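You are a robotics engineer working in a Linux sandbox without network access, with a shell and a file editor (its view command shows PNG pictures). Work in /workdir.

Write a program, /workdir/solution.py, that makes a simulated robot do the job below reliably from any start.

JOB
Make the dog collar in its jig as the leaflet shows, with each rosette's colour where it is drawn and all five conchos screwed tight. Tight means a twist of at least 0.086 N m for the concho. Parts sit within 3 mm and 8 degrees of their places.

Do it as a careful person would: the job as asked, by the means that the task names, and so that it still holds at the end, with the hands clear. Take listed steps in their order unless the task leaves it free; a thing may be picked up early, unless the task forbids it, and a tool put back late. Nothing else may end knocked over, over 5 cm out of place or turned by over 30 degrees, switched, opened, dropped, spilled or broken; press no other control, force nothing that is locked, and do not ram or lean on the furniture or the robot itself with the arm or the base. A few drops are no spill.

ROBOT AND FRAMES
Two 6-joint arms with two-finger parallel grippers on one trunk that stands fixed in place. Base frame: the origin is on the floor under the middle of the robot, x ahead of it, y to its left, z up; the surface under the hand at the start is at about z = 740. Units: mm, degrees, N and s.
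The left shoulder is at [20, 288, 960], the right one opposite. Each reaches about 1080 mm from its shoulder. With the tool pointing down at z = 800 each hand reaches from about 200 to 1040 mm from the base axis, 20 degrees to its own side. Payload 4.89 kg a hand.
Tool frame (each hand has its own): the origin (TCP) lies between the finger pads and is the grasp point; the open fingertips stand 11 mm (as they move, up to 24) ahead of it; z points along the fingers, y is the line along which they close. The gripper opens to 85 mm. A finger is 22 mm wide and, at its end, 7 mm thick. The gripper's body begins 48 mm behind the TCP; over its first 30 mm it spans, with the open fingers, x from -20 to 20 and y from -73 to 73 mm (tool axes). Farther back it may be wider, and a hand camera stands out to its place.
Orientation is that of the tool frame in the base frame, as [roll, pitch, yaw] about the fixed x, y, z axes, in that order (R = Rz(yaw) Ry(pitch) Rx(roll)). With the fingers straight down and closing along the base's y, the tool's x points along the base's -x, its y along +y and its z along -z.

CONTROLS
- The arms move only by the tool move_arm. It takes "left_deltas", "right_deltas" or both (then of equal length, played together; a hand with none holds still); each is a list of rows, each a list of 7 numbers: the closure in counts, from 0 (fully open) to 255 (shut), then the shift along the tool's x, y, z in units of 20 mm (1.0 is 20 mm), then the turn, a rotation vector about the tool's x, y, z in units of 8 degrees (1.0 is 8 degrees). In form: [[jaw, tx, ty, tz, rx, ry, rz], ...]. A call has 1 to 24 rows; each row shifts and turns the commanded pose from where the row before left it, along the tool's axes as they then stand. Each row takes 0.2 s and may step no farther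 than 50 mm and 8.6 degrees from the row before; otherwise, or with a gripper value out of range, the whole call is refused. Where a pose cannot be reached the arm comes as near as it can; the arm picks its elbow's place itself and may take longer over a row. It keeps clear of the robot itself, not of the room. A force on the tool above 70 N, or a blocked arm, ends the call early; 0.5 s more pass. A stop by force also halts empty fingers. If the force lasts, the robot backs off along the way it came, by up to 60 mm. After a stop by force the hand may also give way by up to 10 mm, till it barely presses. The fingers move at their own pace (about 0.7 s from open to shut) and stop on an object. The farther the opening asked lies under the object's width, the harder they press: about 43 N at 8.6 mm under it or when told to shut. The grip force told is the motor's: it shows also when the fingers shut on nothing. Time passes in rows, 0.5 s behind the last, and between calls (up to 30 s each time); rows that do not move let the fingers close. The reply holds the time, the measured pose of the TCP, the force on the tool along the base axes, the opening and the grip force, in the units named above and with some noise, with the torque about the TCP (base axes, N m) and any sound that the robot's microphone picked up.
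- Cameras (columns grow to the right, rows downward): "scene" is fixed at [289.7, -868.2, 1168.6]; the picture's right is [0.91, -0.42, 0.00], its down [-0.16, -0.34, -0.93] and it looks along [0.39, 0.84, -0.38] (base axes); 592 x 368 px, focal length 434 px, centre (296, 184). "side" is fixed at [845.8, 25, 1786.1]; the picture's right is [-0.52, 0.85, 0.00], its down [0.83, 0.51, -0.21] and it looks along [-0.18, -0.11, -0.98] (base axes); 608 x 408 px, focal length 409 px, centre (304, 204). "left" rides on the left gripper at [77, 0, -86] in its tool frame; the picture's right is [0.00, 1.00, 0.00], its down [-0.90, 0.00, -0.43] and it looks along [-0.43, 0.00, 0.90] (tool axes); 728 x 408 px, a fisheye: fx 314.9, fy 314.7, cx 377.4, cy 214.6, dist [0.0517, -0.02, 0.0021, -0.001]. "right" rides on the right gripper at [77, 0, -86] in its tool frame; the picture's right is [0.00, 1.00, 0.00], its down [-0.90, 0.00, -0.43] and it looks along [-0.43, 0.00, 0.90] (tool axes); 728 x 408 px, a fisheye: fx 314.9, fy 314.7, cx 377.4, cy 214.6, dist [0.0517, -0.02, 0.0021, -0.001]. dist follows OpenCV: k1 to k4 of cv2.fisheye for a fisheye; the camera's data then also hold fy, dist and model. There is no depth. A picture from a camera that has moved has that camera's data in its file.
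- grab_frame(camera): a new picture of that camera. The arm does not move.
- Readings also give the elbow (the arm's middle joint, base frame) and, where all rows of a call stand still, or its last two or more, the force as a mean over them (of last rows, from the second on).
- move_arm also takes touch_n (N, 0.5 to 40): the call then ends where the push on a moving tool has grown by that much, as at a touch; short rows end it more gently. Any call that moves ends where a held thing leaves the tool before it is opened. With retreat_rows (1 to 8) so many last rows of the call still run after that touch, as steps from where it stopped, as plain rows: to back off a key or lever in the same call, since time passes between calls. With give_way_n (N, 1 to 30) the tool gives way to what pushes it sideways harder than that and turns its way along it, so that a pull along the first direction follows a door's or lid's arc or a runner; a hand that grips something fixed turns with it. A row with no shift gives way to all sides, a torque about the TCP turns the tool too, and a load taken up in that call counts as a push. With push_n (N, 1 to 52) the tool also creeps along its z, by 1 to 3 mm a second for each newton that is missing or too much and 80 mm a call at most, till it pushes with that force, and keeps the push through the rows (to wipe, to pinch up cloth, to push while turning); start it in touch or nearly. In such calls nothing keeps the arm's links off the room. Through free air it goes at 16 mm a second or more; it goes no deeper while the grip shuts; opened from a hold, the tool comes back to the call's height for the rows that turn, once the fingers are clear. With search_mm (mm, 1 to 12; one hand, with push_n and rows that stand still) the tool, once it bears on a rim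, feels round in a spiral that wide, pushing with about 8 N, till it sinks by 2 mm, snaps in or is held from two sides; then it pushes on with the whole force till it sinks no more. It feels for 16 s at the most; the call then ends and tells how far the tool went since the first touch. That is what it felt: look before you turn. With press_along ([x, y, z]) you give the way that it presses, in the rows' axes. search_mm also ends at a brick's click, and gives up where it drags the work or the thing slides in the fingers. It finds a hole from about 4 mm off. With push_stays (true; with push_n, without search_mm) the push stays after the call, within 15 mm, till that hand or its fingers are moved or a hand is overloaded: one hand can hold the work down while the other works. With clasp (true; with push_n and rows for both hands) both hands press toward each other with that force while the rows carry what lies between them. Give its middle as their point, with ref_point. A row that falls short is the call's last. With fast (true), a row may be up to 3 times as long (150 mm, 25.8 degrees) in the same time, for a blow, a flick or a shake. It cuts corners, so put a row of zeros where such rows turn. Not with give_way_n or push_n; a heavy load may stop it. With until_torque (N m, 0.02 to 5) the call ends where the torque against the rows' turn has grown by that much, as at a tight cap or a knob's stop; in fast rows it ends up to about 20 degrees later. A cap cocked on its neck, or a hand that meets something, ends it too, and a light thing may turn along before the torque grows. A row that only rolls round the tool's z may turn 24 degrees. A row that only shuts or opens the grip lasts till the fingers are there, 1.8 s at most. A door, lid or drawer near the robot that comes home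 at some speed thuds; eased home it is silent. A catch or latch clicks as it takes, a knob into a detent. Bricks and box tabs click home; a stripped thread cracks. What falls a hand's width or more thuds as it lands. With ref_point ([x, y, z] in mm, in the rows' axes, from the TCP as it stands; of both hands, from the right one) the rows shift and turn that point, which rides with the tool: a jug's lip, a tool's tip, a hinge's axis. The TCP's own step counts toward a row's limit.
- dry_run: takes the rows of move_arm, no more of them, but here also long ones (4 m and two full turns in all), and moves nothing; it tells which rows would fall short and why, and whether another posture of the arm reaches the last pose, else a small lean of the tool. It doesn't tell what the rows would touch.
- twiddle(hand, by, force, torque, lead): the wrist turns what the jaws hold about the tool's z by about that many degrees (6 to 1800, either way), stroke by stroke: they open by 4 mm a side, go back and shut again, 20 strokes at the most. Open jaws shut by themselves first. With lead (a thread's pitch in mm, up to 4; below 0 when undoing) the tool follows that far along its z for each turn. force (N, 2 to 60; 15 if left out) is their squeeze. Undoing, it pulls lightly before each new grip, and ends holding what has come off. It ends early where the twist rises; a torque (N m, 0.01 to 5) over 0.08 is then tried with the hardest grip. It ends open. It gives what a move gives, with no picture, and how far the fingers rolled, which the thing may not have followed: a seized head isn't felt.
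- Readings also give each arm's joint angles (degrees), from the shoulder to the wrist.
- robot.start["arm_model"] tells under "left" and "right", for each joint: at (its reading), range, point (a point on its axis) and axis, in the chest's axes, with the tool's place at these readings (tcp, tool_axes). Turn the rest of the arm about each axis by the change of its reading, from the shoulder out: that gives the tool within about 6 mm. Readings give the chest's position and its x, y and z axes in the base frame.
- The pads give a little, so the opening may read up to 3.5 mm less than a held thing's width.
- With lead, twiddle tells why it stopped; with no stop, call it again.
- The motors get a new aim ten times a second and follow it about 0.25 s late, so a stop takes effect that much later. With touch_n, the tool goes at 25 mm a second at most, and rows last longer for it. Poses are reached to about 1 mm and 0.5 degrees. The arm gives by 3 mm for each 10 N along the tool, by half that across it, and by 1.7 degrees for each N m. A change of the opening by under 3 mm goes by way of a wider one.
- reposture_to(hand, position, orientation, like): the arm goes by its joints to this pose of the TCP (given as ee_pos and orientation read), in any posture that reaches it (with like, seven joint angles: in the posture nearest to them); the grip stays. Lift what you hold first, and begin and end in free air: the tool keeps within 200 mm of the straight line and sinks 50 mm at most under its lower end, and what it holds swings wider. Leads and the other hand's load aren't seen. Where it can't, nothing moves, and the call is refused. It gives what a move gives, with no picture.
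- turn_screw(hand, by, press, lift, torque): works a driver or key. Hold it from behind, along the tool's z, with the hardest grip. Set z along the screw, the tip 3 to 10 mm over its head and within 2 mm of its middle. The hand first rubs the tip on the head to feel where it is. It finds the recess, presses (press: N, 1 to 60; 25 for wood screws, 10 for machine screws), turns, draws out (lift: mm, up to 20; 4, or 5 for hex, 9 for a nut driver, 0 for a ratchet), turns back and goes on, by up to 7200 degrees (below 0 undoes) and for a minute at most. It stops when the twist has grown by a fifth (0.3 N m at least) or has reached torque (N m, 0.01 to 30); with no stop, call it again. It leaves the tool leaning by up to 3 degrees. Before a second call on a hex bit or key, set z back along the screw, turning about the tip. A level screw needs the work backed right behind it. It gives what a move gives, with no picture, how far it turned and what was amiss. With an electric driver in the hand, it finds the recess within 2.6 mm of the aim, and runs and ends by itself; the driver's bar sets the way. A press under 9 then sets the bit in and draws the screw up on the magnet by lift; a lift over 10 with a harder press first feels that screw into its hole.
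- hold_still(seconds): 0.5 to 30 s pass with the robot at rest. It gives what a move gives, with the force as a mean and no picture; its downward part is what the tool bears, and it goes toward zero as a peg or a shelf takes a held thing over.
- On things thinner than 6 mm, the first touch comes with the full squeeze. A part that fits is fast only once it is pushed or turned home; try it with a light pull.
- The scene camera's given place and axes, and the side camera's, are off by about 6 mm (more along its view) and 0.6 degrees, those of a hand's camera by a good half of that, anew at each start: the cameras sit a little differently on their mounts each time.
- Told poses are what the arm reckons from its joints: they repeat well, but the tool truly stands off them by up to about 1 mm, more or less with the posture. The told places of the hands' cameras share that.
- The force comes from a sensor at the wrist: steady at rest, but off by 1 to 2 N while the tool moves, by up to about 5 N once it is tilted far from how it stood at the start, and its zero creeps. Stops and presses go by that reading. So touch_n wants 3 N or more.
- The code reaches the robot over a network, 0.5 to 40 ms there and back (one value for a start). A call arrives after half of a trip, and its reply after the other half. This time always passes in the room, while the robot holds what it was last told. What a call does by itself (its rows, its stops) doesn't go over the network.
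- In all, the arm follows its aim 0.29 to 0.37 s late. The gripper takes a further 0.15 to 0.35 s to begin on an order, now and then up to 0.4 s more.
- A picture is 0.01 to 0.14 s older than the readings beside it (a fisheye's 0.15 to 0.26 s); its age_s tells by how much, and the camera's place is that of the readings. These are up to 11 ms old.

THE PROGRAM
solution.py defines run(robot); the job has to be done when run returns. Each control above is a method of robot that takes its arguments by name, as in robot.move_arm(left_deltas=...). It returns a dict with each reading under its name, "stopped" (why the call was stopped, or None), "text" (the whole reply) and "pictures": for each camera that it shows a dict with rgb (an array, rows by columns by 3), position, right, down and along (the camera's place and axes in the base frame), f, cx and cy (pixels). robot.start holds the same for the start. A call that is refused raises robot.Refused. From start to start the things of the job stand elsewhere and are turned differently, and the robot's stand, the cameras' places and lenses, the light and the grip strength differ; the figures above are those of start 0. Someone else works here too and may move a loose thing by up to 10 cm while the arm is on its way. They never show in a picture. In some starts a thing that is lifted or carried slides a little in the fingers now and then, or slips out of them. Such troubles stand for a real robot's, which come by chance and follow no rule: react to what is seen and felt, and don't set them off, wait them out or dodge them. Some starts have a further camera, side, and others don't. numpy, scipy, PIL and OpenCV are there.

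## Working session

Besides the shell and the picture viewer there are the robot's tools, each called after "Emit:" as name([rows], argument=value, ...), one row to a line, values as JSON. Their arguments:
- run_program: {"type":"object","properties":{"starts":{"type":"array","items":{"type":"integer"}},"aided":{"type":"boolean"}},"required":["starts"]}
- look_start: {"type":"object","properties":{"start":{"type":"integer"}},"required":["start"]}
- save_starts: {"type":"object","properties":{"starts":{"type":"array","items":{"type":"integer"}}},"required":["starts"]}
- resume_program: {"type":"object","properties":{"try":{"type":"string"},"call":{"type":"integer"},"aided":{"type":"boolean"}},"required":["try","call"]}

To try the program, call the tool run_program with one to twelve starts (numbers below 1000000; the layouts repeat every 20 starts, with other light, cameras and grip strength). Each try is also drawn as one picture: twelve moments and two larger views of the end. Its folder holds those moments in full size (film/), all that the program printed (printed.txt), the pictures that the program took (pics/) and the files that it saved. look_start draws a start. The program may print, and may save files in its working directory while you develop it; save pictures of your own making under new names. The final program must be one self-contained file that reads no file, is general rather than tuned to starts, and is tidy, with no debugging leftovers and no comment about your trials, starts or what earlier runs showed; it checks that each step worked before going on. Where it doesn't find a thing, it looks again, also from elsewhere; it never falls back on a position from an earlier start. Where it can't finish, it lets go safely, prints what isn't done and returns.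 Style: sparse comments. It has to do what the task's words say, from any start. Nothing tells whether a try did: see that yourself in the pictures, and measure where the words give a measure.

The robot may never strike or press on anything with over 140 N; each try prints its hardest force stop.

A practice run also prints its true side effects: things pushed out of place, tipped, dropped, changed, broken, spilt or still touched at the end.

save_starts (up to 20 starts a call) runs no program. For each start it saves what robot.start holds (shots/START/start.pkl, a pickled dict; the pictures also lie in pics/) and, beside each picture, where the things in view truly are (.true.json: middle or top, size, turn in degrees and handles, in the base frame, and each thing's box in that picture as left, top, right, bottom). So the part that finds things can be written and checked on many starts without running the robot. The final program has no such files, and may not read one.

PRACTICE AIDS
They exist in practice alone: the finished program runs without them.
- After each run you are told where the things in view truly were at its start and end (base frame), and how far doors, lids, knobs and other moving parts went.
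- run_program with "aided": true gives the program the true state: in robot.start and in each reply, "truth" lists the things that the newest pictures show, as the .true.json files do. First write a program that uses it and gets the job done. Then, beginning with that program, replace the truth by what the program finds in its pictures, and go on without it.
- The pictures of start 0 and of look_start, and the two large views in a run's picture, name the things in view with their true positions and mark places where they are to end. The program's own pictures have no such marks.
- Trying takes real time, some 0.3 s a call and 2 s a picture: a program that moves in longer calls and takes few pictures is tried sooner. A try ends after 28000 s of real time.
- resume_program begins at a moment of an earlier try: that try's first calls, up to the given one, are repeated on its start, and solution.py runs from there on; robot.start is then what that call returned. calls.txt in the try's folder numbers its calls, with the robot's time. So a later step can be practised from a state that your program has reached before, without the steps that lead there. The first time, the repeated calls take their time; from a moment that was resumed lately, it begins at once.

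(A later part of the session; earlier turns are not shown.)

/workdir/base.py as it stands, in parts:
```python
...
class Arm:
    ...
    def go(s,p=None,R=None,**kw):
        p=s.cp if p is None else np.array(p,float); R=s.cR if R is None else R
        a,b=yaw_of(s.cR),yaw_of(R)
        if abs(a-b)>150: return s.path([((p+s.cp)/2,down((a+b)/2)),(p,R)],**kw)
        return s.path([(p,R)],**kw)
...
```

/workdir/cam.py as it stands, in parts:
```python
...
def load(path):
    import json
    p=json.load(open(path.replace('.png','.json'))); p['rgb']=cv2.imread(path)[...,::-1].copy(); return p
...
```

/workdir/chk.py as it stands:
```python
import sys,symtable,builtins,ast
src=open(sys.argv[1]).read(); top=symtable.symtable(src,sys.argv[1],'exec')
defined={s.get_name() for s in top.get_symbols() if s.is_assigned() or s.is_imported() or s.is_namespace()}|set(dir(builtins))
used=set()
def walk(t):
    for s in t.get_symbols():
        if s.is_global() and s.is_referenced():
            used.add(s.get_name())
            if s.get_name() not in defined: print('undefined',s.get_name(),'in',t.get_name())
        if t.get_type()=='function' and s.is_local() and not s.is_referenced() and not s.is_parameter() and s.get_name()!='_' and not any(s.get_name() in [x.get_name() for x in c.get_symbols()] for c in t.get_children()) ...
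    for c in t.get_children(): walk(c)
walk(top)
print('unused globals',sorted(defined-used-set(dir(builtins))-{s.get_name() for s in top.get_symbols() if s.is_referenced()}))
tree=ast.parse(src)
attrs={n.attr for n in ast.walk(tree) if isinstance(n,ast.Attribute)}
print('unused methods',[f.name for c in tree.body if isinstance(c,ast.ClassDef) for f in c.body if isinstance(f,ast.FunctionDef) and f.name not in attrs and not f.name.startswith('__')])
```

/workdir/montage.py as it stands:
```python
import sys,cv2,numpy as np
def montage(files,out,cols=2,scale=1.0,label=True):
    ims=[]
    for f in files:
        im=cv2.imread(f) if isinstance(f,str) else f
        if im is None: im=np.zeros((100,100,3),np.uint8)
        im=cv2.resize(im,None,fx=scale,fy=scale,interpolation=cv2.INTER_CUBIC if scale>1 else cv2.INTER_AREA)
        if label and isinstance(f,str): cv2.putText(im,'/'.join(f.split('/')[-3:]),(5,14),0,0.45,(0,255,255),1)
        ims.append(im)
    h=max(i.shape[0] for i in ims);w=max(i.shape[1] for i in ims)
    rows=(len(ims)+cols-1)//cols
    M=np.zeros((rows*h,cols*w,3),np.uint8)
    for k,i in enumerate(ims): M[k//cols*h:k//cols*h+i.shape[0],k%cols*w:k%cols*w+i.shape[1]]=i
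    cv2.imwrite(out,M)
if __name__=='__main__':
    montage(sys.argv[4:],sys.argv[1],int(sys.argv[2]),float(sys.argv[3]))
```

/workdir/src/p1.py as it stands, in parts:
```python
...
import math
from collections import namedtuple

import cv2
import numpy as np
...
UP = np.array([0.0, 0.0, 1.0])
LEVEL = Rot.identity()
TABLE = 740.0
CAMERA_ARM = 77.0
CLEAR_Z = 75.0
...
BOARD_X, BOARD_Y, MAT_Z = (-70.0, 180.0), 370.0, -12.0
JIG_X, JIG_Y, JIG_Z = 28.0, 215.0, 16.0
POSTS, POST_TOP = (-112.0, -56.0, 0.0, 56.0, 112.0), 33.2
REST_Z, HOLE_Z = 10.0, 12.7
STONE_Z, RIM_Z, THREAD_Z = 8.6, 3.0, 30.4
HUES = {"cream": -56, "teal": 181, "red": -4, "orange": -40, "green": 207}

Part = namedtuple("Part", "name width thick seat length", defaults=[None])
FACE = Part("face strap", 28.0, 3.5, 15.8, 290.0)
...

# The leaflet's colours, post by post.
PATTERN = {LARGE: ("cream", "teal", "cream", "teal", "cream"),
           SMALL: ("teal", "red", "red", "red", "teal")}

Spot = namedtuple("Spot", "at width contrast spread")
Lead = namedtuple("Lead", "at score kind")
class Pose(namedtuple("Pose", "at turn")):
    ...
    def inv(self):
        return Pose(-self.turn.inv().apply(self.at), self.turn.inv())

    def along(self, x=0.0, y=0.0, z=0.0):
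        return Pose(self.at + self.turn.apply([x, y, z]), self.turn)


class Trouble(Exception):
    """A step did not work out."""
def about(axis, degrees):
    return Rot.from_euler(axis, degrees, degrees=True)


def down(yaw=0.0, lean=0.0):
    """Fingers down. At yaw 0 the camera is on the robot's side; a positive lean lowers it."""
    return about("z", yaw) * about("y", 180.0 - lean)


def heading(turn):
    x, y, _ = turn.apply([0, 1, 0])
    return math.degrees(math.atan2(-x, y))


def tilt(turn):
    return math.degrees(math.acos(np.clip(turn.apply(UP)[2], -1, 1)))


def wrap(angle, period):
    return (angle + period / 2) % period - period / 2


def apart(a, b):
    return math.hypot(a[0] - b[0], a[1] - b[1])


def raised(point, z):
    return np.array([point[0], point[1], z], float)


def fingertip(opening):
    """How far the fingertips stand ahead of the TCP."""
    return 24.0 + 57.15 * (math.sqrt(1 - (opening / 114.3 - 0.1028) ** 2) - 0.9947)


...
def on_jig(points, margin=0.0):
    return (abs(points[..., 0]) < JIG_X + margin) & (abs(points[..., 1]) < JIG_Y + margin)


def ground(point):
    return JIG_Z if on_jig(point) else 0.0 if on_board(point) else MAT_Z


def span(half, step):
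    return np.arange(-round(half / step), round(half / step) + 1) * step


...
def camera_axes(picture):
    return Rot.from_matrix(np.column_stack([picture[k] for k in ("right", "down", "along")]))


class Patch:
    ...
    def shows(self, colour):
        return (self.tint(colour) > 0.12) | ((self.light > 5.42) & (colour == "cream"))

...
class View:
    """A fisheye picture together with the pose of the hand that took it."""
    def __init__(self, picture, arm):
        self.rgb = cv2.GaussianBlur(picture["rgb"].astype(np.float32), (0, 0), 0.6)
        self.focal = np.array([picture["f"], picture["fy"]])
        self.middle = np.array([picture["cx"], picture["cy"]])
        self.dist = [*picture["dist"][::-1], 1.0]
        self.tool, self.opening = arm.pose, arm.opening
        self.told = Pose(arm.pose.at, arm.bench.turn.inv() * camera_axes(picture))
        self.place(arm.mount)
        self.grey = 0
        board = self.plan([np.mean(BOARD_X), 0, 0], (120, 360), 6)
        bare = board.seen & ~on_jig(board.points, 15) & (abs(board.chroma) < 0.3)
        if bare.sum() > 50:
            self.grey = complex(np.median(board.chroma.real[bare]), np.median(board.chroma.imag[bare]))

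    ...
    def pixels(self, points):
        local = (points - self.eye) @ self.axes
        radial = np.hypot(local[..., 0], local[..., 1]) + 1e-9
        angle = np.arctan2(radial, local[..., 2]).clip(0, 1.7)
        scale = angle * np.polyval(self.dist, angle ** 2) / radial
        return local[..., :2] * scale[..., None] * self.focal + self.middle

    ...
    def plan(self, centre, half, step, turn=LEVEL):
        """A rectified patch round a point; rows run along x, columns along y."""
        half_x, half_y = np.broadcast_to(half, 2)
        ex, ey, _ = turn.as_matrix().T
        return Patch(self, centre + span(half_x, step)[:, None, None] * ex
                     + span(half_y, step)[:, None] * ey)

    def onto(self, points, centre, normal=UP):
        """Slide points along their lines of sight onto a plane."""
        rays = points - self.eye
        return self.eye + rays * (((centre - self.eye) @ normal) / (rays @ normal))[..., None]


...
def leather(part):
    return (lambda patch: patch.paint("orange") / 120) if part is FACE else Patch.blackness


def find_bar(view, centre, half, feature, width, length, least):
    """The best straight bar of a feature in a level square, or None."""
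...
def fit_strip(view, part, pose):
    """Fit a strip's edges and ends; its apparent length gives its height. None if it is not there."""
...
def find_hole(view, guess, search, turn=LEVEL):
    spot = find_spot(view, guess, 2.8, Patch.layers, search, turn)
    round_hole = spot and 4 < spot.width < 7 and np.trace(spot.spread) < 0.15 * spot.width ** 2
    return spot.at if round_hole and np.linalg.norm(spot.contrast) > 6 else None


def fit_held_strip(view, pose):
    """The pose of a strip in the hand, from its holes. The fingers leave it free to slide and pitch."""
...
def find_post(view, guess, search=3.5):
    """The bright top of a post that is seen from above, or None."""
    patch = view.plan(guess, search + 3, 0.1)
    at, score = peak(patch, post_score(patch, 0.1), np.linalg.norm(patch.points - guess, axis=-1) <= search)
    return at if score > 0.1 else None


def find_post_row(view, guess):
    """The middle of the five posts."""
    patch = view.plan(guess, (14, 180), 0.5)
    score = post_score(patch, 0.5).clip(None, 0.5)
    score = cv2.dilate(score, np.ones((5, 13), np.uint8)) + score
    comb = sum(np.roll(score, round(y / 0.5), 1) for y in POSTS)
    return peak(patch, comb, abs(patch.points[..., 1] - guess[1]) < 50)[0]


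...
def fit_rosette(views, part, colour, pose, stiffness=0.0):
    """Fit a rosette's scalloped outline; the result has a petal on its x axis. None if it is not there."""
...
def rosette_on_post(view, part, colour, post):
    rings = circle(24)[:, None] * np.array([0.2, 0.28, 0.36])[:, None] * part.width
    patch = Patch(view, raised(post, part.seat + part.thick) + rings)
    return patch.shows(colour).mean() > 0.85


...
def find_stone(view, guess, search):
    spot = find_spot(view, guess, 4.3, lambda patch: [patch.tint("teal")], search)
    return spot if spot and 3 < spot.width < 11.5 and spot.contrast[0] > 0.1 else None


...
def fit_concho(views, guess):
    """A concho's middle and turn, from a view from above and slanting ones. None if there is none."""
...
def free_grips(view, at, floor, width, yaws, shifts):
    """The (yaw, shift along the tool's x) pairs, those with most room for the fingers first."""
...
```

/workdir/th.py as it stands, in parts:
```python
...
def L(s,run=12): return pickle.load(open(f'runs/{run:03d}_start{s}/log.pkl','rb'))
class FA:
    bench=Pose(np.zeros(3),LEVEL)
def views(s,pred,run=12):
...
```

```bash
cd /workdir && cat > src/p2.py <<'E'


# ---------------------------------------------------------------- arms

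class Arm:
    """One arm with its hand camera, steered in the bench frame."""

    def __init__(self, robot, side):
        self.robot, self.side, self.sign = robot, side, 1 if side == "left" else -1
        self.bench = Pose(np.array([AHEAD, 0.0, TABLE - MAT_Z]), LEVEL)
        self.jaw, self.load = 0.0, None
        self.read(robot.start)
        self.resync()
        picture = robot.start["pictures"][side]
        offset = np.subtract(picture["position"], robot.start[f"{side}_ee_pos"])
        self.mount = np.r_[camera_axes(picture).inv().apply(offset), 0, 0, 0]

    def read(self, reply):
        turn = Rot.from_euler("xyz", reply[f"{self.side}_orientation"], degrees=True)
        self.pose = self.bench.inv() * Pose(np.array(reply[f"{self.side}_ee_pos"]), turn)
        self.opening = reply[f"{self.side}_opening"]
        self.twist = reply[f"{self.side}_ft_torque"][2]

    def rebase(self, frame):
        self.bench = self.bench * frame
        self.pose, self.aim = frame.inv() * self.pose, frame.inv() * self.aim

    def resync(self):
        self.aim, self.samples = self.pose, 1

    def learn(self):
        """Rows add to a commanded pose that is not told; track it by where the hand ends up."""
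        self.samples = min(self.samples + 1, 3)
        shift, turn = self.aim.inv() * self.pose
        self.aim = self.aim * Pose(shift / self.samples, Rot.from_rotvec(turn.as_rotvec() / self.samples))

    def send(self, steps, **options):
        """Play (shift, rotation vector) steps in the tool's axes. False if they were stopped."""
        rows = [[self.jaw, *map(float, np.r_[shift / 20, turn / 8])] for shift, turn in steps]
        for first in range(0, len(rows), 24):
            reply = self.robot.move_arm(**{f"{self.side}_deltas": rows[first:first + 24]}, **options)
            self.read(reply)
            if reply["stopped"]:
                self.resync()
                return False
        return True

    def follow(self, poses, step=45.0, **options):
        steps, last = [], self.aim
        for pose in poses:
            shift, turn = last.inv() * pose
            turn = turn.as_rotvec(degrees=True)
            count = 1 + int(max(np.linalg.norm(shift) / step, np.linalg.norm(turn) / 8))
            steps += [(Rot.from_rotvec(-turn * k / count, degrees=True).apply(shift / count), turn / count)
                      for k in range(count)]
            last = pose
        far = np.linalg.norm(last.at - self.aim.at) > 20
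        if not self.send(steps, **options):
            return False
        self.aim = last
        if np.linalg.norm(self.pose.at - last.at) > 3:
            self.resync()
        elif far:
            self.learn()
        return True

    def move(self, *poses, step=45.0):
        if not self.follow(poses, step):
            raise Trouble("the move was stopped" if self.holds() or not self.load else "it slipped out")

    def travel(self, at, turn):
        """Go up, across and down."""
        start, end = (raised(point, max(point[2], CLEAR_Z)) for point in (self.aim.at, at))
        midway = down((heading(self.aim.turn) + heading(turn)) / 2)
        self.move(Pose(start, self.aim.turn), Pose(start, self.aim.turn),
                  Pose((start + end) / 2, midway), Pose(end, turn), Pose(np.array(at, float), turn))

    def rise(self, height, step=15.0):
        self.move(Pose(self.aim.at + height * UP, self.aim.turn), step=step)

    def lower(self, z, step=2.0):
        """Go straight down to a height. False if something was touched first."""
        return self.follow([Pose(raised(self.aim.at, z), self.aim.turn)], step, touch_n=4)

    def settle(self, pose, angle):
        """Come to a pose from above, again and again until the joints stick close to it."""
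        for k in range(6):
            offset = np.array([3.0 * (-1) ** k, 3.0 * (-1) ** (k // 2), 4.0])
            self.move(Pose(pose.at + offset, pose.turn * about("xyz", (1, 1, 1.5))), pose)
            self.rest()
            if apart(self.pose.at, pose.at) < 0.35 and abs(heading(self.pose.turn) - heading(pose.turn)) < angle:
                return
            self.learn()

    def roll(self, degrees, feed=0.0, **options):
        """Turn about the tool's z, clockwise from above."""
        count = 1 + int(abs(degrees) / 24)
        free = self.send([(UP * feed / count, UP * degrees / count)] * count, **options)
        if free:
            self.aim = self.aim * Pose(UP * feed, about("z", degrees))
        return free

    def feel_for_hole(self):
        self.send([(0 * UP, 0 * UP)] * 3, push_n=4, search_mm=3)
        self.resync()

    def set_jaws(self, opening):
        self.jaw = 255 * (1 - opening / 85)
        self.send([(0 * UP, 0 * UP)])

    def holds(self):
        return self.load is not None and -5.5 < self.opening - self.load.width < 2.5

    def release(self):
        self.load = None
        self.set_jaws(self.opening + 10)

    def rest(self):
        self.read(self.robot.hold_still(seconds=0.5))

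    def look(self):
        self.rest()
        return View(self.robot.grab_frame(camera=self.side)["pictures"][self.side], self)

    def look_down_on(self, point, yaw=0.0, height=CLEAR_Z):
        self.travel(raised(point, height) + about("z", yaw).apply([CAMERA_ARM, 0, 0]), down(yaw))
        return self.look()

    def look_aslant(self, point, yaw=0.0):
        self.travel(raised(point, CLEAR_Z), down(yaw))
        return self.look()

    def park(self):
        home = self.bench.inv() * Pose(np.array([450.0, 530.0 * self.sign, 1050.0]), down())
        if apart(self.pose.at, home.at) > 20:
            self.move(Pose(raised(self.aim.at, max(self.aim.at[2], 130)), self.aim.turn))
            self.travel(*home)


# ---------------------------------------------------------------- measuring the bench

def find_jig(arm):
    """Put the arm's bench frame roughly on the jig."""
    def dark(patch):
        return -patch.light

    for point in ((-50, 60), (-130, 220), (-130, -100), (70, 60), (-200, 0)):
        view = arm.look_down_on(point, height=270)
        jig = find_bar(view, raised(point, JIG_Z) + [50, 0, 0], 150, dark, 36, 400, 0.25)
        if jig:
            view = arm.look_down_on(jig.at, heading(jig.turn), 130)
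            jig = find_bar(view, jig.at, 60, dark, 36, 400, 0.25)
        if jig:
            arm.rebase(Pose(raised(jig.at, 0), jig.turn))
            arm.rebase(Pose(raised(find_post_row(arm.look_down_on((0, 0), height=110)), 0), LEVEL))
            return
    raise Trouble("the jig was not found")


def feel_height(arm):
    """Touch the strap in the jig, between two posts."""
    touch = JIG_Z + fingertip(0)
    arm.set_jaws(0)
    arm.travel([0, 28 * arm.sign, CLEAR_Z], down())
    if not arm.lower(touch - 20, 3.0):
        arm.rise(4)
        if not arm.lower(touch - 20, 0.7):
            arm.rebase(Pose((arm.pose.at[2] - touch) * UP, LEVEL))
            arm.rise(30)
            return
    raise Trouble("the jig was not felt")


def calibrate(arm):
    """Find how the camera sits on the hand, from the face strap's holes."""
    arm.set_jaws(85)
    strap, views = find_strip(arm, FACE), []
    for x, z, yaw, lean in ((0, 120, 0, 0), (0, 45, 90, 0), (0, 45, 0, 25), (0, 45, -90, 0),
                            (30, 45, 0, -20), (-80, 50, 0, 0)):
        arm.travel(strap.at + [x, 0, z], down(yaw, lean))
        views.append(arm.look())
    start = state = np.concatenate([arm.mount] + [strap.along(y=y, z=1).at for y in POSTS])
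    for search in (10, 3):
        sights = [(view, k, view.pixels(at)) for view in views for k, hole in enumerate(state[6:].reshape(5, 3))
                  if (at := find_hole(view, hole, search)) is not None]

        def misfit(p):
            for view in views:
                view.place(p[:6])
            gaps = [view.pixels(p[6:].reshape(5, 3)[k]) - pixel for view, k, pixel in sights]
            return np.concatenate(gaps + [0.01 * (p - start)])

        state = least_squares(misfit, state, loss="soft_l1", f_scale=0.3).x
        gaps = abs(misfit(state)[:2 * len(sights)])
    if len(sights) < 15 or np.percentile(gaps, 85) > 0.6:
        raise Trouble("the camera could not be calibrated")
    error = HOLE_Z - np.median(state[8::3])
    arm.mount = state[:6] + np.r_[error * UP @ views[0].axes if abs(error) < 3 else 0 * UP, 0, 0, 0]


def measure_posts(arm, yaw, beside=0.0):
    """The pose of the row of posts, from its two ends."""
    ends = []
    for y in (POSTS[0], POSTS[-1]):
        for height in (CLEAR_Z, CLEAR_Z + 25):
            end = find_post(arm.look_down_on((beside, y), yaw, height), np.array([0, y, POST_TOP]), 6)
            if end is not None:
                ends.append(end)
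                break
    if len(ends) < 2 or abs(apart(*ends) - (POSTS[-1] - POSTS[0])) > 2.5:
        raise Trouble("the posts were not seen")
    x, y, _ = ends[1] - ends[0]
    return Pose(raised(np.mean(ends, axis=0), 0), about("z", math.degrees(math.atan2(-x, y))))


def find_strip(arm, part, first=(70, 0)):
    """A strip's middle, wherever it lies."""
    for point in (first, (70, 0), (-50, 0), (30, 120), (30, -120), (140, 0), (-130, 0)):
        view = arm.look_down_on(point, height=110)
        bar = find_bar(view, raised(point, REST_Z + 3) + [40, 0, 0], 100, leather(part), part.width, part.length, 0.06)
        strip = bar and fit_strip(view, part, bar)
        if strip and MAT_Z - 4 < strip.at[2] < POST_TOP + 8:
            return strip
    raise Trouble(f"the {part.name} was not found")


# ---------------------------------------------------------------- handling

def pick_up(arm, part, base, yaw, shift=0.0):
    """Grip a part whose underside is at base, lift it, and return its pose in the tool frame."""
    reach = fingertip(part.width)
    tips = max(base.at[2] + part.grip, ground(base.at) + 0.4)
    grip = Pose(raised(base.at, tips + reach), down(yaw)).along(x=shift)
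    arm.set_jaws(part.width + 10)
    arm.travel(grip.at + (part.thick + 8) * UP, grip.turn)
    if part.length:
        arm.settle(Pose(grip.at + (part.thick + 4) * UP, grip.turn), 0.3)
    if not arm.lower(grip.at[2]):
        if arm.pose.at[2] - fingertip(arm.opening) > base.at[2] + 0.4 * part.thick:
            raise Trouble(f"the fingers found no room beside the {part.name}")
        arm.rise(reach - fingertip(arm.opening) + 0.3)
    return close_on(arm, part, base)


def close_on(arm, part, pose):
    arm.set_jaws(0)
    arm.load = part
    hold = arm.pose.inv() * pose
    if arm.holds():
        arm.rise(22)
    if not arm.holds():
        raise Trouble(f"the {part.name} is not in the fingers")
    return Pose(hold.at * [1, 0, 1], hold.turn)


def set_down(arm, hold, target):
    """Lower what is held until it bears on something, and let go."""
    tool = target * hold.inv()
    arm.travel(tool.at + 14 * UP, tool.turn)
    arm.lower(tool.at[2] - 6, 1.5)
    arm.release()
    arm.rise(25)


def thread(arm, hold, post, sink, least):
    """Lower the held part over its post by sink, or at least by least. False if it stays on top."""
    top = Pose(raised(post.at, POST_TOP), post.turn) * hold.inv()
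    arm.travel(top.at + 7 * UP, top.turn)
    arm.settle(Pose(top.at + 2.5 * UP, top.turn), 0.15 if arm.load.length else 1.0)
    if not arm.lower(top.at[2] - sink, 1.5) and top.at[2] - arm.pose.at[2] < least:
        touched = max(top.at[2], arm.pose.at[2])
        arm.feel_for_hole()
        if touched - arm.pose.at[2] < least:
            arm.rise(12)
            return False
    if not arm.holds():
        raise Trouble("it slipped out")
    arm.release()
    return True


def lay_strip(arm, part):
    row = measure_posts(arm, -90)
    strip = find_strip(arm, part)
    if not strip_in_place(part, strip, row):
        base = strip.along(z=-part.thick / 2)
        if abs(base.at[2] - REST_Z) < 3:
            base = Pose(raised(base.at, REST_Z), base.turn)
        hold = Pose(pick_up(arm, part, base, heading(strip.turn) - 90).at, down(-90).inv())
        for attempt in range(3):
            if attempt:
                row = measure_posts(arm, -90, beside=24)
            arm.travel([22, 0, CLEAR_Z - 8], down(-90))
            seen = fit_held_strip(arm.look(), (arm.pose * hold).along(z=part.thick - 0.5))
            hold = arm.pose.inv() * seen.along(z=0.5 - part.thick) if seen else hold
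            if thread(arm, hold, row, POST_TOP - part.seat + part.grip - 1.5, 4):
                break
        else:
            raise Trouble(f"the {part.name} does not go over the posts")
        arm.rise(25)
        if not strip_in_place(part, find_strip(arm, part, first=(-50, 0)), row):
            raise Trouble(f"the {part.name} is not seated")


def strip_in_place(part, strip, row):
    offset, turn = row.inv() * strip
    return (abs(offset[0]) < 2.5 and abs(offset[1]) < 5 and abs(heading(turn)) < 1.5
            and offset[2] < part.seat + part.thick / 2 + 4)


def sight_post(arm, y, yaw=0.0):
    """A view from right above a post, and the post's top."""
    guess = np.array([0, y, POST_TOP])
    view = arm.look_down_on(guess, yaw, CLEAR_Z - 6)
    top = find_post(view, guess, 4.5)
    return view, guess if top is None else top


def place_rosette(arm, colour, hold, y):
    part = arm.load
    for _ in range(3):
        view, post = sight_post(arm, y, heading(hold.turn.inv()))
        held = (arm.pose * hold).along(z=part.thick / 2)
        seen = fit_rosette([view], part, colour, held, 3.0)
        if not seen or np.linalg.norm(seen.at - held.at) > 4:
            seen = fit_rosette([view], part, colour, seen or held, 0.3)
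        if seen:
            turn = seen.turn if tilt(seen.turn) > 6 else about("z", heading(seen.turn))
            petal = heading(arm.pose.turn) - wrap(heading(arm.pose.turn) - heading(turn), 30) - heading(turn)
            hold = arm.pose.inv() * Pose(seen.at, turn * about("z", petal)).along(z=-part.thick / 2)
        if thread(arm, hold, Pose(post, LEVEL), POST_TOP - part.seat + part.grip - 1.2, 2.5):
            arm.rise(20)
            return
    raise Trouble(f"the {part.name} does not go over its post")


def place_concho(arm, hold, y):
    """Set the held concho on the thread of a post, and return the post's top."""
    for _ in range(3):
        view, post = sight_post(arm, y)
        stone = find_stone(view, (arm.pose * hold).along(z=STONE_Z).at, 10)
        base = stone.at - STONE_Z * UP if stone else (arm.pose * hold).at
        hold = arm.pose.inv() * Pose(base, LEVEL)
        if thread(arm, hold, Pose(post, LEVEL), 6, 1.6):
            return post
    raise Trouble("the concho does not go on its post")


def screw_on(arm, post):
    """Run the concho down its thread in strokes, then tighten it."""
    grip, turned = raised(post, THREAD_Z + fingertip(CONCHO.width)), 0.0
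    arm.set_jaws(30)
    arm.move(Pose(grip + 3 * UP, down(heading(arm.pose.turn))))
    for _ in range(14):
        arm.roll(heading(arm.aim.turn) - 130)
        arm.move(Pose(grip, down(130)), step=5)
        arm.set_jaws(17.5)
        if arm.opening < 19:
            raise Trouble("there is no concho on the post")
        free = arm.roll(260, 0.6, until_torque=0.07)
        turned += 130 - heading(arm.pose.turn)
        arm.set_jaws(30)
        if not free and turned > SEATING_TURN and tighten(arm, grip):
            arm.rise(25)
            return
    raise Trouble("the concho does not get tight")


def tighten(arm, grip):
    """Turn on in small steps with the full grip, watching the twist."""
    arm.roll(heading(arm.aim.turn) - 40)
    arm.move(Pose(grip, down(40)), step=5)
    idle = []
    for _ in range(3):
        arm.rest()
        idle.append(arm.twist)
    arm.set_jaws(0)
    twists, best = [0.0], 0.0
    while best < 2 * TIGHT and len(twists) < 15:
        arm.roll(5)
        twists.append(arm.twist - np.mean(idle))
        best = max(best, np.mean(twists[-2:]))
    arm.set_jaws(30)
    return best > 1.45 * TIGHT


def swing(arm, centre, yaw, leans):
    """Lean the tool about the point of the held thing that is now at centre."""
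    hold = (arm.pose.inv() * Pose(centre, LEVEL)).at
    arm.move(*(Pose(centre, down(yaw, lean)).along(*-hold) for lean in np.linspace(*leans, 13)))


def tip_over(arm, spot, yaw, leans):
    """Turn the held concho by leaning the tool over a spot, and put it down there."""
    swing(arm, arm.pose.along(z=fingertip(CONCHO.width) - leans[2]).at, yaw, leans[:2])
    arm.lower(arm.aim.at[2] - 25, 1.0)
    arm.release()
    arm.rise(25, 10)


def right_concho(arm, view, concho, spot):
    """Bring a concho that is not upright to a free spot, and a step nearer to upright."""
    yaw, reach = -90 * arm.sign, fingertip(CONCHO.width)
    if tilt(concho.turn) > 135:
        base = Pose(concho.at - CONCHO.thick / 2 * UP, LEVEL)
        hold = pick_up(arm, CONCHO._replace(grip=2.2), base, *concho_grips(view, base.at)[0])
        set_down(arm, Pose(hold.at, down().inv()), Pose(spot, about("z", yaw)))
        grip = Pose(spot + 6.5 * UP, down(yaw, 35)).along(z=-reach)
        arm.move(Pose(grip.at + 15 * UP, grip.turn))
        arm.lower(grip.at[2] - 3, 1.0)
        arm.rise(0.5)
        hold = close_on(arm, CONCHO, Pose(spot + 6.5 * UP, LEVEL))
        leans = (35, -55)
    else:
        x, y, _ = concho.turn.apply(UP)
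        toward = math.degrees(math.atan2(-y, -x))
        backward = abs(toward) > 110 and concho.at[0] > BOARD_X[1] or abs(toward) > 135
        grip_yaw, leans = (wrap(toward + 180, 360), (0, 33)) if backward else (toward, (0, -50))
        rim = concho.along(z=RIM_Z - CONCHO.thick / 2).at
        shift = 0 if tilt(concho.turn) > 75 else 7 * (-1 if backward else 1)
        hold = pick_up(arm, CONCHO._replace(grip=2), Pose(rim - 7 * UP, LEVEL), grip_yaw, shift)
        hold = Pose(hold.at - 7 * UP, hold.turn)
        arm.travel(*Pose(spot + 30 * UP, down(yaw)).along(*-hold.at))
    arm.move(*(Pose(spot + 24 * UP, down(yaw, lean)).along(*-hold.at) for lean in np.linspace(*leans, 13)))
    arm.lower(arm.aim.at[2] - 22, 1.0)
    arm.release()
    arm.rise(25, 10)


def concho_grips(view, base):
    widest = 30 if base[0] > BOARD_X[1] + 20 else 90
    return free_grips(view, base, base[2], CONCHO.width, span(widest, 15), span(8, 4))


# ---------------------------------------------------------------- the job

class Job:
    def __init__(self, robot):
        self.left, self.right = Arm(robot, "left"), Arm(robot, "right")
        self.arm = self.left
        self.leads = []
        self.filled = {part: [] for part in (LARGE, SMALL, CONCHO)}
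        self.steps = [("measuring with the left hand", self.measure, self.left),
                      ("measuring with the right hand", self.measure, self.right)]
        self.steps += [(f"the {part.name}", self.add_strip, part) for part in (FACE, INLAY)]
        self.steps += [(f"{part.name} {k + 1} ({colour})", self.add_rosette, part, colour, POSTS[k])
                       for part in (LARGE, SMALL) for k, colour in enumerate(PATTERN[part])]
        self.steps += [(f"concho {k + 1}", self.add_concho) for k in range(len(POSTS))]

    def use(self, side):
        """The arm on that side of the middle; the other one makes way."""
        self.arm, other = (self.left, self.right) if side >= 0 else (self.right, self.left)
        other.park()
        return self.arm

    def measure(self, arm, attempt):
        self.use(arm.sign)
        if arm is self.right and not attempt:
            arm.rebase(arm.bench.inv() * self.left.bench)
        else:
            arm.rebase(arm.bench.inv() * Pose(np.array([AHEAD, 0.0, TABLE - MAT_Z]), LEVEL))
            find_jig(arm)
        feel_height(arm)
        calibrate(arm)
        arm.rebase(measure_posts(arm, 0))

    def add_strip(self, part, attempt):
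        lay_strip(self.use(1), part)

    def survey(self, spot, stations):
        """Leads from views over both halves of the bench, the best of each place."""
        leads = []
        for side in (self.arm.sign, -self.arm.sign):
            arm = self.use(side)
            for x, y in stations:
                view = arm.look_down_on((x, side * y), height=185)
                leads += [lead for lead in spot(view) if not self.is_mounted(view, lead)]
        self.leads = []
        for lead in sorted(leads, key=lambda lead: -lead.score):
            if all(apart(lead.at, other.at) > 18 for other in self.leads):
                self.leads.append(lead)

    def is_mounted(self, view, lead):
        part = CONCHO if lead.kind is CONCHO else lead.kind[0]
        at = view.onto(lead.at, (part.seat + part.thick) * UP)
        return any(apart(at, (0, y)) < 10 for y in self.filled[LARGE if part is not CONCHO else CONCHO])

    def candidates(self, kind, spot, rounds):
        """Leads of a kind, surveying again and farther afield whenever they run out."""
        for stations in (None, *rounds):
            if stations:
                self.survey(spot, stations)
            while leads := [lead for lead in self.leads if lead.kind == kind]:
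                best = max(leads, key=lambda lead: (lead.score > (1 if kind is CONCHO else 0.75),
                                                    lead.at[1] * self.arm.sign >= 0, lead.score))
                self.leads = [lead for lead in self.leads if lead is not best]
                yield self.use(best.at[1]), best.at

    def add_rosette(self, part, colour, y, attempt):
        if not (attempt and rosette_on_post(self.arm.look_down_on((0, y)), part, colour, (0, y))):
            hold = self.fetch_rosette(part, colour, attempt)
            place_rosette(self.arm, colour, hold, y)
            if not rosette_on_post(self.arm.look_down_on((0, y)), part, colour, (0, y)):
                raise Trouble(f"the {part.name} is not on its post")
        self.filled[part].append(y)

    def fetch_rosette(self, part, colour, attempt):
        for arm, lead in self.candidates((part, colour), spot_rosettes, (PEG_STATIONS, NEAR_STATIONS, FAR_STATIONS)):
            arm.set_jaws(part.width + 10)
            views = [arm.look_down_on(lead), arm.look_aslant(lead)]
            rosette = fit_rosette(views, part, colour, Pose(lead, LEVEL))
            if not rosette or any(apart(rosette.at, (0, y)) < 3 for y in self.filled[part]):
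                continue
            bottom = rosette.at[2] - part.thick / 2
            bottom = min((PEG_Z, ground(rosette.at), bottom + 2.5), key=lambda z: abs(z - bottom))
            petal = wrap(heading(rosette.turn), 30)
            base = Pose(raised(rosette.at, bottom), about("z", petal))
            grips = free_grips(views[0], base.at, bottom, part.width, petal + np.arange(-75, 76, 30), [0])
            hold = pick_up(arm, part, base, *grips[attempt // 2])
            return Pose(hold.at, down(wrap(grips[attempt // 2][0] - petal - 1, 60)).inv())
        raise Trouble(f"no {colour} {part.name} was found")

    def add_concho(self, attempt):
        hold = self.fetch_concho(attempt)
        y = max((y for y in POSTS if y not in self.filled[CONCHO]), key=lambda y: y * self.arm.sign)
        screw_on(self.arm, place_concho(self.arm, hold, y))
        self.filled[CONCHO].append(y)

    def fetch_concho(self, attempt):
        for arm, lead in self.candidates(CONCHO, spot_conchos, (NEAR_STATIONS, FAR_STATIONS)):
            for _ in range(5):
                arm.set_jaws(CONCHO.width + 10)
                above = -120 * arm.sign if lead[0] > BOARD_X[1] - 10 else 0
                views = [arm.look_down_on(lead, above), arm.look_aslant(lead, -50 * arm.sign),
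                         arm.look_aslant(lead, 25 * arm.sign)]
                concho = fit_concho(views, lead)
                if not concho:
                    break
                if tilt(concho.turn) < 1:
                    bottom = concho.at[2] - CONCHO.thick / 2
                    base = raised(concho.at, ground(concho.at) if abs(bottom - ground(concho.at)) < 4 else bottom)
                    return pick_up(arm, CONCHO, Pose(base, LEVEL), *concho_grips(views[0], base)[3 * attempt])
                spot = self.free_spot()
                right_concho(arm, views[0], concho, spot)
                lead = spot + STONE_Z * UP
        raise Trouble("no loose concho was found")

    def free_spot(self):
        spots = [np.array([x, y * self.arm.sign, 0.0]) for x in (95, 145) for y in (190, 140)]
        return max(spots, key=lambda spot: min([70] + [apart(spot, lead.at) for lead in self.leads]))

    def let_go(self):
        """Put down whatever is still held, and lift the hand clear."""
        arm, part = self.arm, self.arm.load
        if arm.holds():
            place = raised((85 if part is FACE else 145, 0), REST_Z) if part.length else self.free_spot()
            hold = Pose((fingertip(part.width) + part.grip) * UP, down(-90 if part.length else 0).inv())
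            set_down(arm, hold, Pose(place, LEVEL))
        arm.load = None
        arm.set_jaws(max(arm.opening, 30))
        arm.rise(max(5.0, CLEAR_Z - arm.aim.at[2]))

    def work(self):
        while self.steps:
            name, step, *arguments = self.steps[0]
            for attempt in range(6):
                try:
                    step(*arguments, attempt)
                    break
                except Trouble as trouble:
                    print(f"{name}: {trouble}")
                    with suppress(Trouble):
                        self.let_go()
            else:
                return
            self.steps.pop(0)


def run(robot):
    job = Job(robot)
    try:
        job.work()
    except robot.Refused as refusal:
        print(f"The robot refused a call: {refusal}")
    for finish in (job.let_go, job.arm.park):
        with suppress(Trouble, robot.Refused):
            finish()
    print("Not done: " + ", ".join(step[0] for step in job.steps) if job.steps else "The collar is made.")
E
python3 - <<'E'
s=open('/workdir/src/p1.py').read()
s=s.replace("from collections import namedtuple\n","from collections import namedtuple\nfrom contextlib import suppress\n")
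s=s.replace("TABLE = 740.0\n","TABLE, AHEAD = 740.0, 535.0\n")
s=s.replace("REST_Z, HOLE_Z = 10.0, 12.7","PEG_Z, REST_Z, HOLE_Z = 9.0, 10.0, 13.0")
s=s.replace("STONE_Z, RIM_Z, THREAD_Z = 8.6, 3.0, 30.4\n","STONE_Z, RIM_Z, THREAD_Z = 8.6, 3.0, 30.4\nSEATING_TURN, TIGHT = 800.0, 0.086\n")
a=s.index('Part = namedtuple'); b=s.index("# The leaflet's")
s=s[:a]+'''# seat: the underside's height in the collar; grip: the fingertips' height over the underside.
Part = namedtuple("Part", "name width thick seat grip length", defaults=[None])
FACE = Part("face strap", 28.0, 3.5, 15.8, -2.5, 290.0)
INLAY = Part("inlay strip", 15.0, 2.0, 19.3, -2.5, 276.0)
LARGE = Part("large rosette", 40.0, 3.5, 21.3, -2.0)
SMALL = Part("small rosette", 30.0, 3.0, 24.8, -2.0)
CONCHO = Part("concho", 22.0, 9.5, 27.8, 1.5)

'''+s[b:]
s=s.replace('''Spot = namedtuple(''','''# Where a camera looks down from to survey its half of the bench.
PEG_STATIONS = ((-35, 295),)
NEAR_STATIONS = ((-92, 90), (-92, 330), (118, 330), (118, 90))
FAR_STATIONS = ((-170, 160), (-170, 430), (10, 430), (150, 430), (150, 190), (10, 190), (10, 20))

Spot = namedtuple(''')
s=s.replace('''def find_post_row(view, guess):
    """The middle of the five posts."""
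    patch = view.plan(guess, (14, 180), 0.5)''','''def find_post_row(view):
    """The middle of the five posts."""
    patch = view.plan(POST_TOP * UP, (14, 180), 0.5)''').replace("abs(patch.points[..., 1] - guess[1]) < 50","abs(patch.points[..., 1]) < 50")
open('/workdir/src/p1.py','w').write(s)
s=open('/workdir/src/p2.py').read()
a=s.index('def swing('); b=s.index('def right_concho(')
s=s[:a]+s[b:]
open('/workdir/src/p2.py','w').write(s)
E
cat src/p1.py src/p2.py > final.py; python3 chk.py final.py; python3 -c "import sys;print(sys.version)"; df -h /workdir | tail -1; du -sh runs; ls runs/012_start1/pics | head -5;  ls runs/012_start1/pics | wc -l; head -c 600 runs/012_start1/calls.txt
```

```text
unused local mean in find_bar
unused local search in calibrate
unused local at in calibrate
unused globals ['run']
unused methods []
3.13.15 (main, Aug  5 2026, 12:25:43) [GCC 15.3.0]
/dev/vda        252G  3.5G   78G   5% /
2.0G	runs
000_left.json
000_left.png
000_right.json
000_right.png
000_scene.json
218
1 1.0 s move_arm
2 2.9 s move_arm
3 5.0 s move_arm
4 6.0 s hold_still
5 6.1 s grab_frame
6 9.1 s move_arm
7 10.1 s hold_still
8 10.2 s grab_frame
9 13.2 s move_arm
10 14.2 s hold_still
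11 14.2 s grab_frame
12 17.2 s move_arm
13 18.3 s hold_still
14 18.3 s grab_frame
15 21.3 s move_arm
16 22.4 s hold_still
17 22.4 s grab_frame
18 23.6 s move_arm
19 24.6 s hold_still
20 24.6 s grab_frame
21 25.9 s move_arm
22 26.9 s hold_still
23 27.0 s grab_frame
24 28.0 s move_arm
25 31.7 s move_arm
26 35.6 s move_arm
27 36.6 s hold_still
28 36.6 s grab_frame
29 40.5 s move_arm
30 41.5 s hold_still
31 41.5 s g
```

```bash
cd /workdir && cat > ed.py <<'E'
def edit(path,*pairs):
    s=open(path).read()
    for a,b in pairs:
        assert s.count(a)==1,(s.count(a),a)
        s=s.replace(a,b)
    open(path,'w').write(s)
def between(path,start,end,new):
    s=open(path).read(); a=s.index(start); b=s.index(end,a) if end else len(s)
    open(path,'w').write(s[:a]+new+s[b:])
P1,P2='/workdir/src/p1.py','/workdir/src/p2.py'
E
python3 - <<'E'
from ed import *
edit(P1,("        self.grey = 0\n","        self.grey = arm.grey\n"),
("self.grey = complex(np.median","self.grey += complex(np.median"),
("    return patch.shows(colour).mean() > 0.85","    return patch.shows(colour).mean() > 0.85 and find_post(view, raised(post, POST_TOP), 5) is not None"),
("SEATING_TURN, TIGHT = 800.0, 0.086","STROKE, SEATING_TURN, TIGHT = 115.0, 800.0, 0.086"))
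edit(P2,("self.jaw, self.load = 0.0, None","self.jaw, self.load, self.grey = 0.0, None, 0j"),
('''        return View(self.robot.grab_frame(camera=self.side)["pictures"][self.side], self)
''','''        view = View(self.robot.grab_frame(camera=self.side)["pictures"][self.side], self)
        self.grey = view.grey
        return view
'''),
("255 * (1 - opening / 85)","255 * (1 - min(opening, 85) / 85)"),
('''    if part.length:
        arm.settle(Pose(grip.at + (part.thick + 4) * UP, grip.turn), 0.3)
''',''),
('''    if not arm.lower(top.at[2] - sink, 1.5) and top.at[2] - arm.pose.at[2] < least:
        touched''','''    arm.lower(top.at[2] - sink, 1.3)
    if not arm.holds():
        raise Trouble("it slipped out")
    if top.at[2] - arm.pose.at[2] < least:
        touched'''),
('''            return False
    if not arm.holds():
        raise Trouble("it slipped out")
''','''            return False
'''),
('''            petal = heading(arm.pose.turn) - wrap(heading(arm.pose.turn) - heading(turn), 30) - heading(turn)
            hold = arm.pose.inv() * Pose(seen.at, turn * about("z", petal)).along(z=-part.thick / 2)''','''            hold = arm.pose.inv() * Pose(seen.at, turn).along(z=-part.thick / 2)'''),
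("petal - 1, 60)","petal, 60)"),
("abs(toward) > 110 and concho.at[0] > BOARD_X[1] or abs(toward) > 135","abs(toward) > 120"),
("arm.set_jaws(max(arm.opening, 30))","arm.set_jaws(max(arm.opening + 10, 30))"),
('''key=lambda lead: (lead.score > (1 if kind is CONCHO else 0.75),
''','''key=lambda lead: (on_jig(lead.at), lead.score > 0.75,
'''),
('''        for arm, lead in self.candidates((part, colour), spot_rosettes, (PEG_STATIONS, NEAR_STATIONS, FAR_STATIONS)):''',
'''        rounds = (NEAR_STATIONS, FAR_STATIONS) if attempt else (PEG_STATIONS, NEAR_STATIONS, FAR_STATIONS)
        for arm, lead in self.candidates((part, colour), spot_rosettes, rounds):'''),
('''                    with suppress(Trouble):
                        self.let_go()
''','''                    with suppress(Trouble):
                        self.let_go()
                    self.leads = []
'''),
("        self.leads = []\n        self.filled","        self.leads, self.threaded = [], None\n        self.filled"),
)
between(P2,"def screw_on(","def tighten(",'''def screw_on(arm, post, least_turn):
    """Run the concho down its thread in strokes, then tighten it."""
    grip, turned = raised(post, THREAD_Z + fingertip(CONCHO.width)), 0.0
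    arm.set_jaws(30)
    arm.move(Pose(grip + 3 * UP, down(heading(arm.pose.turn))), step=10)
    for _ in range(12):
        arm.roll(heading(arm.aim.turn) - STROKE)
        arm.move(Pose(grip, down(STROKE)))
        arm.set_jaws(17.5)
        if arm.opening < 19:
            raise Trouble("there is no concho on the post")
        free = arm.roll(2 * STROKE, 0.5, until_torque=0.07)
        turned += STROKE - heading(arm.pose.turn)
        arm.set_jaws(30)
        if not free and turned > least_turn and tighten(arm, grip):
            return
    raise Trouble("the concho does not get tight")


def concho_on_post(arm, post):
    return find_stone(arm.look_aslant(post), raised(post, CONCHO.seat + STONE_Z + 1), 4) is not None


''')
between(P2,"    def add_concho(","    def fetch_concho(",'''    def add_concho(self, attempt):
        if self.threaded and concho_on_post(self.arm, self.threaded[1]):
            y, post = self.threaded
            screw_on(self.arm, post, 0)
        else:
            self.threaded = None
            hold = self.fetch_concho(attempt)
            y = max((y for y in POSTS if y not in self.filled[CONCHO]), key=lambda y: y * self.arm.sign)
            post = place_concho(self.arm, hold, y)
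            self.threaded = (y, post)
            screw_on(self.arm, post, SEATING_TURN)
        if not concho_on_post(self.arm, post):
            raise Trouble("the concho is not on its post")
        self.filled[CONCHO].append(y)
        self.threaded = None

''')
edit('th.py',("    bench=Pose(np.zeros(3),LEVEL)","    bench=Pose(np.zeros(3),LEVEL); grey=0j"))
E
cat > src/dev.py <<'E'


# ======== dev wrapper
import sys, pickle, builtins, traceback, functools
np.set_printoptions(precision=1, suppress=True, linewidth=200)
_log = None; _rec = []; _clock = [0.0]; _notes = []
def _w(*a):
    builtins.print('%6.1f' % _clock[0], *a, file=_log, flush=True)
def print(*a):
    _w('PRINT', *a); _notes.append('%d %s' % (_clock[0], ' '.join(map(str, a))))
def _s(x):
    if isinstance(x, Pose):
        t = x.turn if x.turn.apply(UP)[2] > -0.2 else x.turn * down().inv()
        return 'P(%s h%.2f t%.1f)' % (np.round(np.array(x.at, float), 2).tolist(), heading(t), tilt(t))
    if isinstance(x, Part): return x.name
    if isinstance(x, Spot): return 'Spot(%s w%.1f)' % (x.at, x.width)
    if isinstance(x, View): return 'V%d' % x.n
    if isinstance(x, Arm): return x.side
    if isinstance(x, Lead): return 'L(%s %.2f %s)' % (x.at[:2].round().tolist(), x.score, _s(x.kind))
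    if isinstance(x, (list, tuple)): return '[' + ' '.join(map(_s, x[:14])) + ']'
    if isinstance(x, float): return '%.2f' % x
    if isinstance(x, Rot): return 'R'
    if callable(x) or isinstance(x, Job): return '.'
    return str(x)
def _trace(f, name=None, pre=False):
    @functools.wraps(f)
    def g(*a, **k):
        if pre: _w('>', name or f.__name__, _s(a))
        r = f(*a, **k)
        _w(name or f.__name__, _s(a), '->', _s(r)); return r
    return g
for _n in 'find_bar fit_strip fit_held_strip find_post find_post_row fit_rosette rosette_on_post fit_concho measure_posts pick_up thread tighten concho_on_post strip_in_place right_concho place_concho'.split():
    globals()[_n] = _trace(globals()[_n])
for _n in 'measure add_strip add_rosette add_concho'.split():
    setattr(Job, _n, _trace(getattr(Job, _n), pre=True))
def _after(cls, n, fn):
    f = getattr(cls, n) if cls else globals()[n]
    def g(*a, **k):
        r = f(*a, **k); fn(r, *a, **k); return r
    setattr(cls, n, g) if cls else globals().__setitem__(n, g)
def _look(v, arm):
    v.n = len(_rec)
    _rec.append(dict(side=arm.side, bench=(arm.bench.at, arm.bench.turn.as_quat()), pose=(arm.pose.at, arm.pose.turn.as_quat()), opening=arm.opening, mount=arm.mount, grey=arm.grey, t=_clock[0], pic=_pic[0], by=[f.name for f in traceback.extract_stack()[-6:-2]]))
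_after(Arm, 'look', _look)
_after(Job, 'survey', lambda r, j, *a: _w('leads', _s(j.leads)))
_after(Arm, 'lower', lambda r, a, z, *b: _w('  lower', r, '%.1f' % z, _s(a.pose), a.opening))
_after(Arm, 'settle', lambda r, a, p, *b: _w('  settle', a.pose.at - p.at, '%.2f' % (heading(a.pose.turn) - heading(p.turn))))
_after(Arm, 'feel_for_hole', lambda r, a: (_w('  SEARCH', _s(a.pose)), _notes.append('%d search' % _clock[0])))
_after(Arm, 'roll', lambda r, a, d, *b, **k: (k or d == 5) and _w('  roll', r, '%.0f' % heading(a.pose.turn), a.twist, a.opening))
_after(None, 'calibrate', lambda r, a: _w('mount', np.round(a.mount, 2).tolist(), _s(a.bench)))
_after(None, 'close_on', lambda r, a, *b: _w('  closed', a.opening))
_pic = [None]
class _Spy:
    def __init__(s, r): s.r = r; s.start = r.start; s.Refused = r.Refused; s.n = 0
    def __getattr__(s, name):
        def g(**k):
            r = getattr(s.r, name)(**k); s.n += 1
            _clock[0] = r.get('clock', _clock[0])
            if name == 'grab_frame':
                p = dict(r['pictures'][k['camera']]); p['rgb'] = cv2.imencode('.jpg', p['rgb'], [cv2.IMWRITE_JPEG_QUALITY, 97, cv2.IMWRITE_JPEG_SAMPLING_FACTOR, cv2.IMWRITE_JPEG_SAMPLING_FACTOR_444])[1]; _pic[0] = p
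            extra = [l[:230] for l in r.get('text', '').split('\n') if not l.startswith(('left', 'right', 'chest', 'clock')) and 'as much as was asked' not in l and 'torque grew' not in l]
            if extra and name != 'grab_frame': _w('    TEXT', s.n, extra)
            return r
        return g
_run = run
def run(robot):
    global _log
    _log = open('log.txt', 'w')
    try:
        spy = _Spy(robot); _faults(spy); _run(spy)
    except Exception:
        _notes.append(traceback.format_exc()[-700:]); _w(traceback.format_exc())
    pickle.dump(_rec, open('rec.pkl', 'wb'))
    builtins.print(' | '.join(_notes)[-900:])
def _faults(spy): pass
E
cat > build.sh <<'E'
#!/bin/bash
cd /workdir; cat src/p1.py src/p2.py > final.py; python3 chk.py final.py | grep -v "mean in find_bar\|in calibrate\|\['run'\]\|methods \[\]"
if [ "$1" = final ]; then cp final.py solution.py; else cat final.py src/dev.py $1 > solution.py; fi
python3 -c "import solution" && wc -l final.py
E
chmod +x build.sh; ./build.sh
```

```text
1121 final.py
```

Emit:
run_program(starts=[22,29])

```text
start 22: the program ran to its end; ended at 1510 s after 1089 calls; force stops 0; side effects: none; picture: runs/013_start22/film.png
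truly, at the start (base frame, mm): face strap middle [620.0, -45.0, 764.0], turned -90.0 degrees; inlay strip middle [680.0, -45.0, 763.0], turned -90.0 degrees; large rosette middle [650.0, 285.0, 763.0], turned -90.0 degrees; large rosette middle [575.0, -305.0, 763.0], turned -90.0 degrees; large rosette middle [505.0, 285.0, 763.0], turned -90.0 degrees; large rosette middle [575.0, -375.0, 763.0], turned -90.0 degrees; large rosette middle [575.0, 215.0, 763.0], turned -90.0 degrees; small rosette middle [505.0, -305.0, 762.0], turned -90.0 degrees; small rosette middle [505.0, 215.0, 762.0], turned -90.0 degrees; small rosette middle [650.0, -375.0, 762.0], turned -90.0 degrees; small rosette middle [575.0, 285.0, 762.0], turned -90.0 degrees; small rosette middle [505.0, -375.0, 762.0], turned -90.0 degrees; concho middle [728.0, 219.0, 745.0], turned 122.0 degrees; concho middle [749.0, -45.0, 745.0], turned 8.0 degrees; concho middle [439.0, 98.0, 745.0], turned 104.0 degrees; concho middle [773.0, -165.0, 745.0], turned -72.0 degrees
truly, at the end (base frame, mm): face strap middle [537.0, -45.0, 770.0], turned -90.0 degrees; inlay strip middle [536.0, -45.0, 772.0], turned -90.0 degrees; large rosette middle [536.0, 67.0, 775.0], turned -89.0 degrees; large rosette middle [536.0, 11.0, 775.0], turned -87.0 degrees; large rosette middle [536.0, -157.0, 775.0], turned -92.0 degrees; large rosette middle [536.0, -101.0, 775.0], turned -88.0 degrees; large rosette middle [536.0, -46.0, 775.0], turned -88.0 degrees; small rosette middle [536.0, 67.0, 778.0], turned -89.0 degrees; small rosette middle [536.0, -46.0, 778.0], turned -134.0 degrees; small rosette middle [536.0, -101.0, 778.0], turned -93.0 degrees; small rosette middle [536.0, 11.0, 778.0], turned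 -91.0 degrees; small rosette middle [536.0, -158.0, 778.0], turned -95.0 degrees; concho middle [536.0, 67.0, 785.0], turned 102.0 degrees; concho middle [536.0, 11.0, 785.0], turned -11.0 degrees; concho middle [536.0, -45.0, 785.0], turned -44.0 degrees; concho middle [536.0, -101.0, 785.0], turned -84.0 degrees
71 measuring with the left hand: the posts were not seen | 123 measuring with the left hand: the face strap was not found | 192 measuring with the left hand: the posts were not seen | 1509 The collar is made.

start 29: the program ran to its end; ended at 1347 s after 955 calls; force stops 0; side effects: none; picture: runs/013_start29/film.png
truly, at the start (base frame, mm): face strap middle [520.0, 105.0, 764.0], turned -90.0 degrees; inlay strip middle [580.0, 105.0, 763.0], turned -90.0 degrees; large rosette middle [550.0, 435.0, 763.0], turned -90.0 degrees; large rosette middle [475.0, -155.0, 763.0], turned -90.0 degrees; large rosette middle [405.0, 435.0, 763.0], turned -90.0 degrees; large rosette middle [475.0, -225.0, 763.0], turned -90.0 degrees; large rosette middle [475.0, 365.0, 763.0], turned -90.0 degrees; small rosette middle [405.0, -155.0, 762.0], turned -90.0 degrees; small rosette middle [405.0, 365.0, 762.0], turned -90.0 degrees; small rosette middle [550.0, -225.0, 762.0], turned -90.0 degrees; small rosette middle [475.0, 435.0, 762.0], turned -90.0 degrees; small rosette middle [405.0, -225.0, 762.0], turned -90.0 degrees; concho middle [489.0, 306.0, 757.0], turned -33.0 degrees; concho middle [343.0, 419.0, 745.0], turned -21.0 degrees; concho middle [466.0, 519.0, 745.0], turned -113.0 degrees; concho middle [389.0, 109.0, 757.0], turned -176.0 degrees
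truly, at the end (base frame, mm): face strap middle [435.0, 104.0, 770.0], turned -90.0 degrees; inlay strip middle [435.0, 104.0, 772.0], turned -90.0 degrees; large rosette middle [435.0, 217.0, 775.0], turned -78.0 degrees; large rosette middle [436.0, 161.0, 775.0], turned -88.0 degrees; large rosette middle [435.0, -7.0, 775.0], turned -90.0 degrees; large rosette middle [436.0, 48.0, 775.0], turned -89.0 degrees; large rosette middle [436.0, 104.0, 775.0], turned -87.0 degrees; small rosette middle [436.0, 217.0, 778.0], turned -124.0 degrees; small rosette middle [434.0, 104.0, 778.0], turned -91.0 degrees; small rosette middle [436.0, 48.0, 778.0], turned -93.0 degrees; small rosette middle [436.0, 160.0, 778.0], turned -88.0 degrees; small rosette middle [435.0, -7.0, 778.0], turned -88.0 degrees; concho middle [435.0, 216.0, 785.0], turned -47.0 degrees; concho middle [435.0, 48.0, 785.0], turned -39.0 degrees; concho middle [435.0, 160.0, 785.0], turned -124.0 degrees; concho middle [435.0, 104.0, 785.0], turned 169.0 degrees
49 measuring with the left hand: the face strap was not found | 96 measuring with the left hand: the face strap was not found | 509 search | 623 search | 657 search | 1347 The collar is made.
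```

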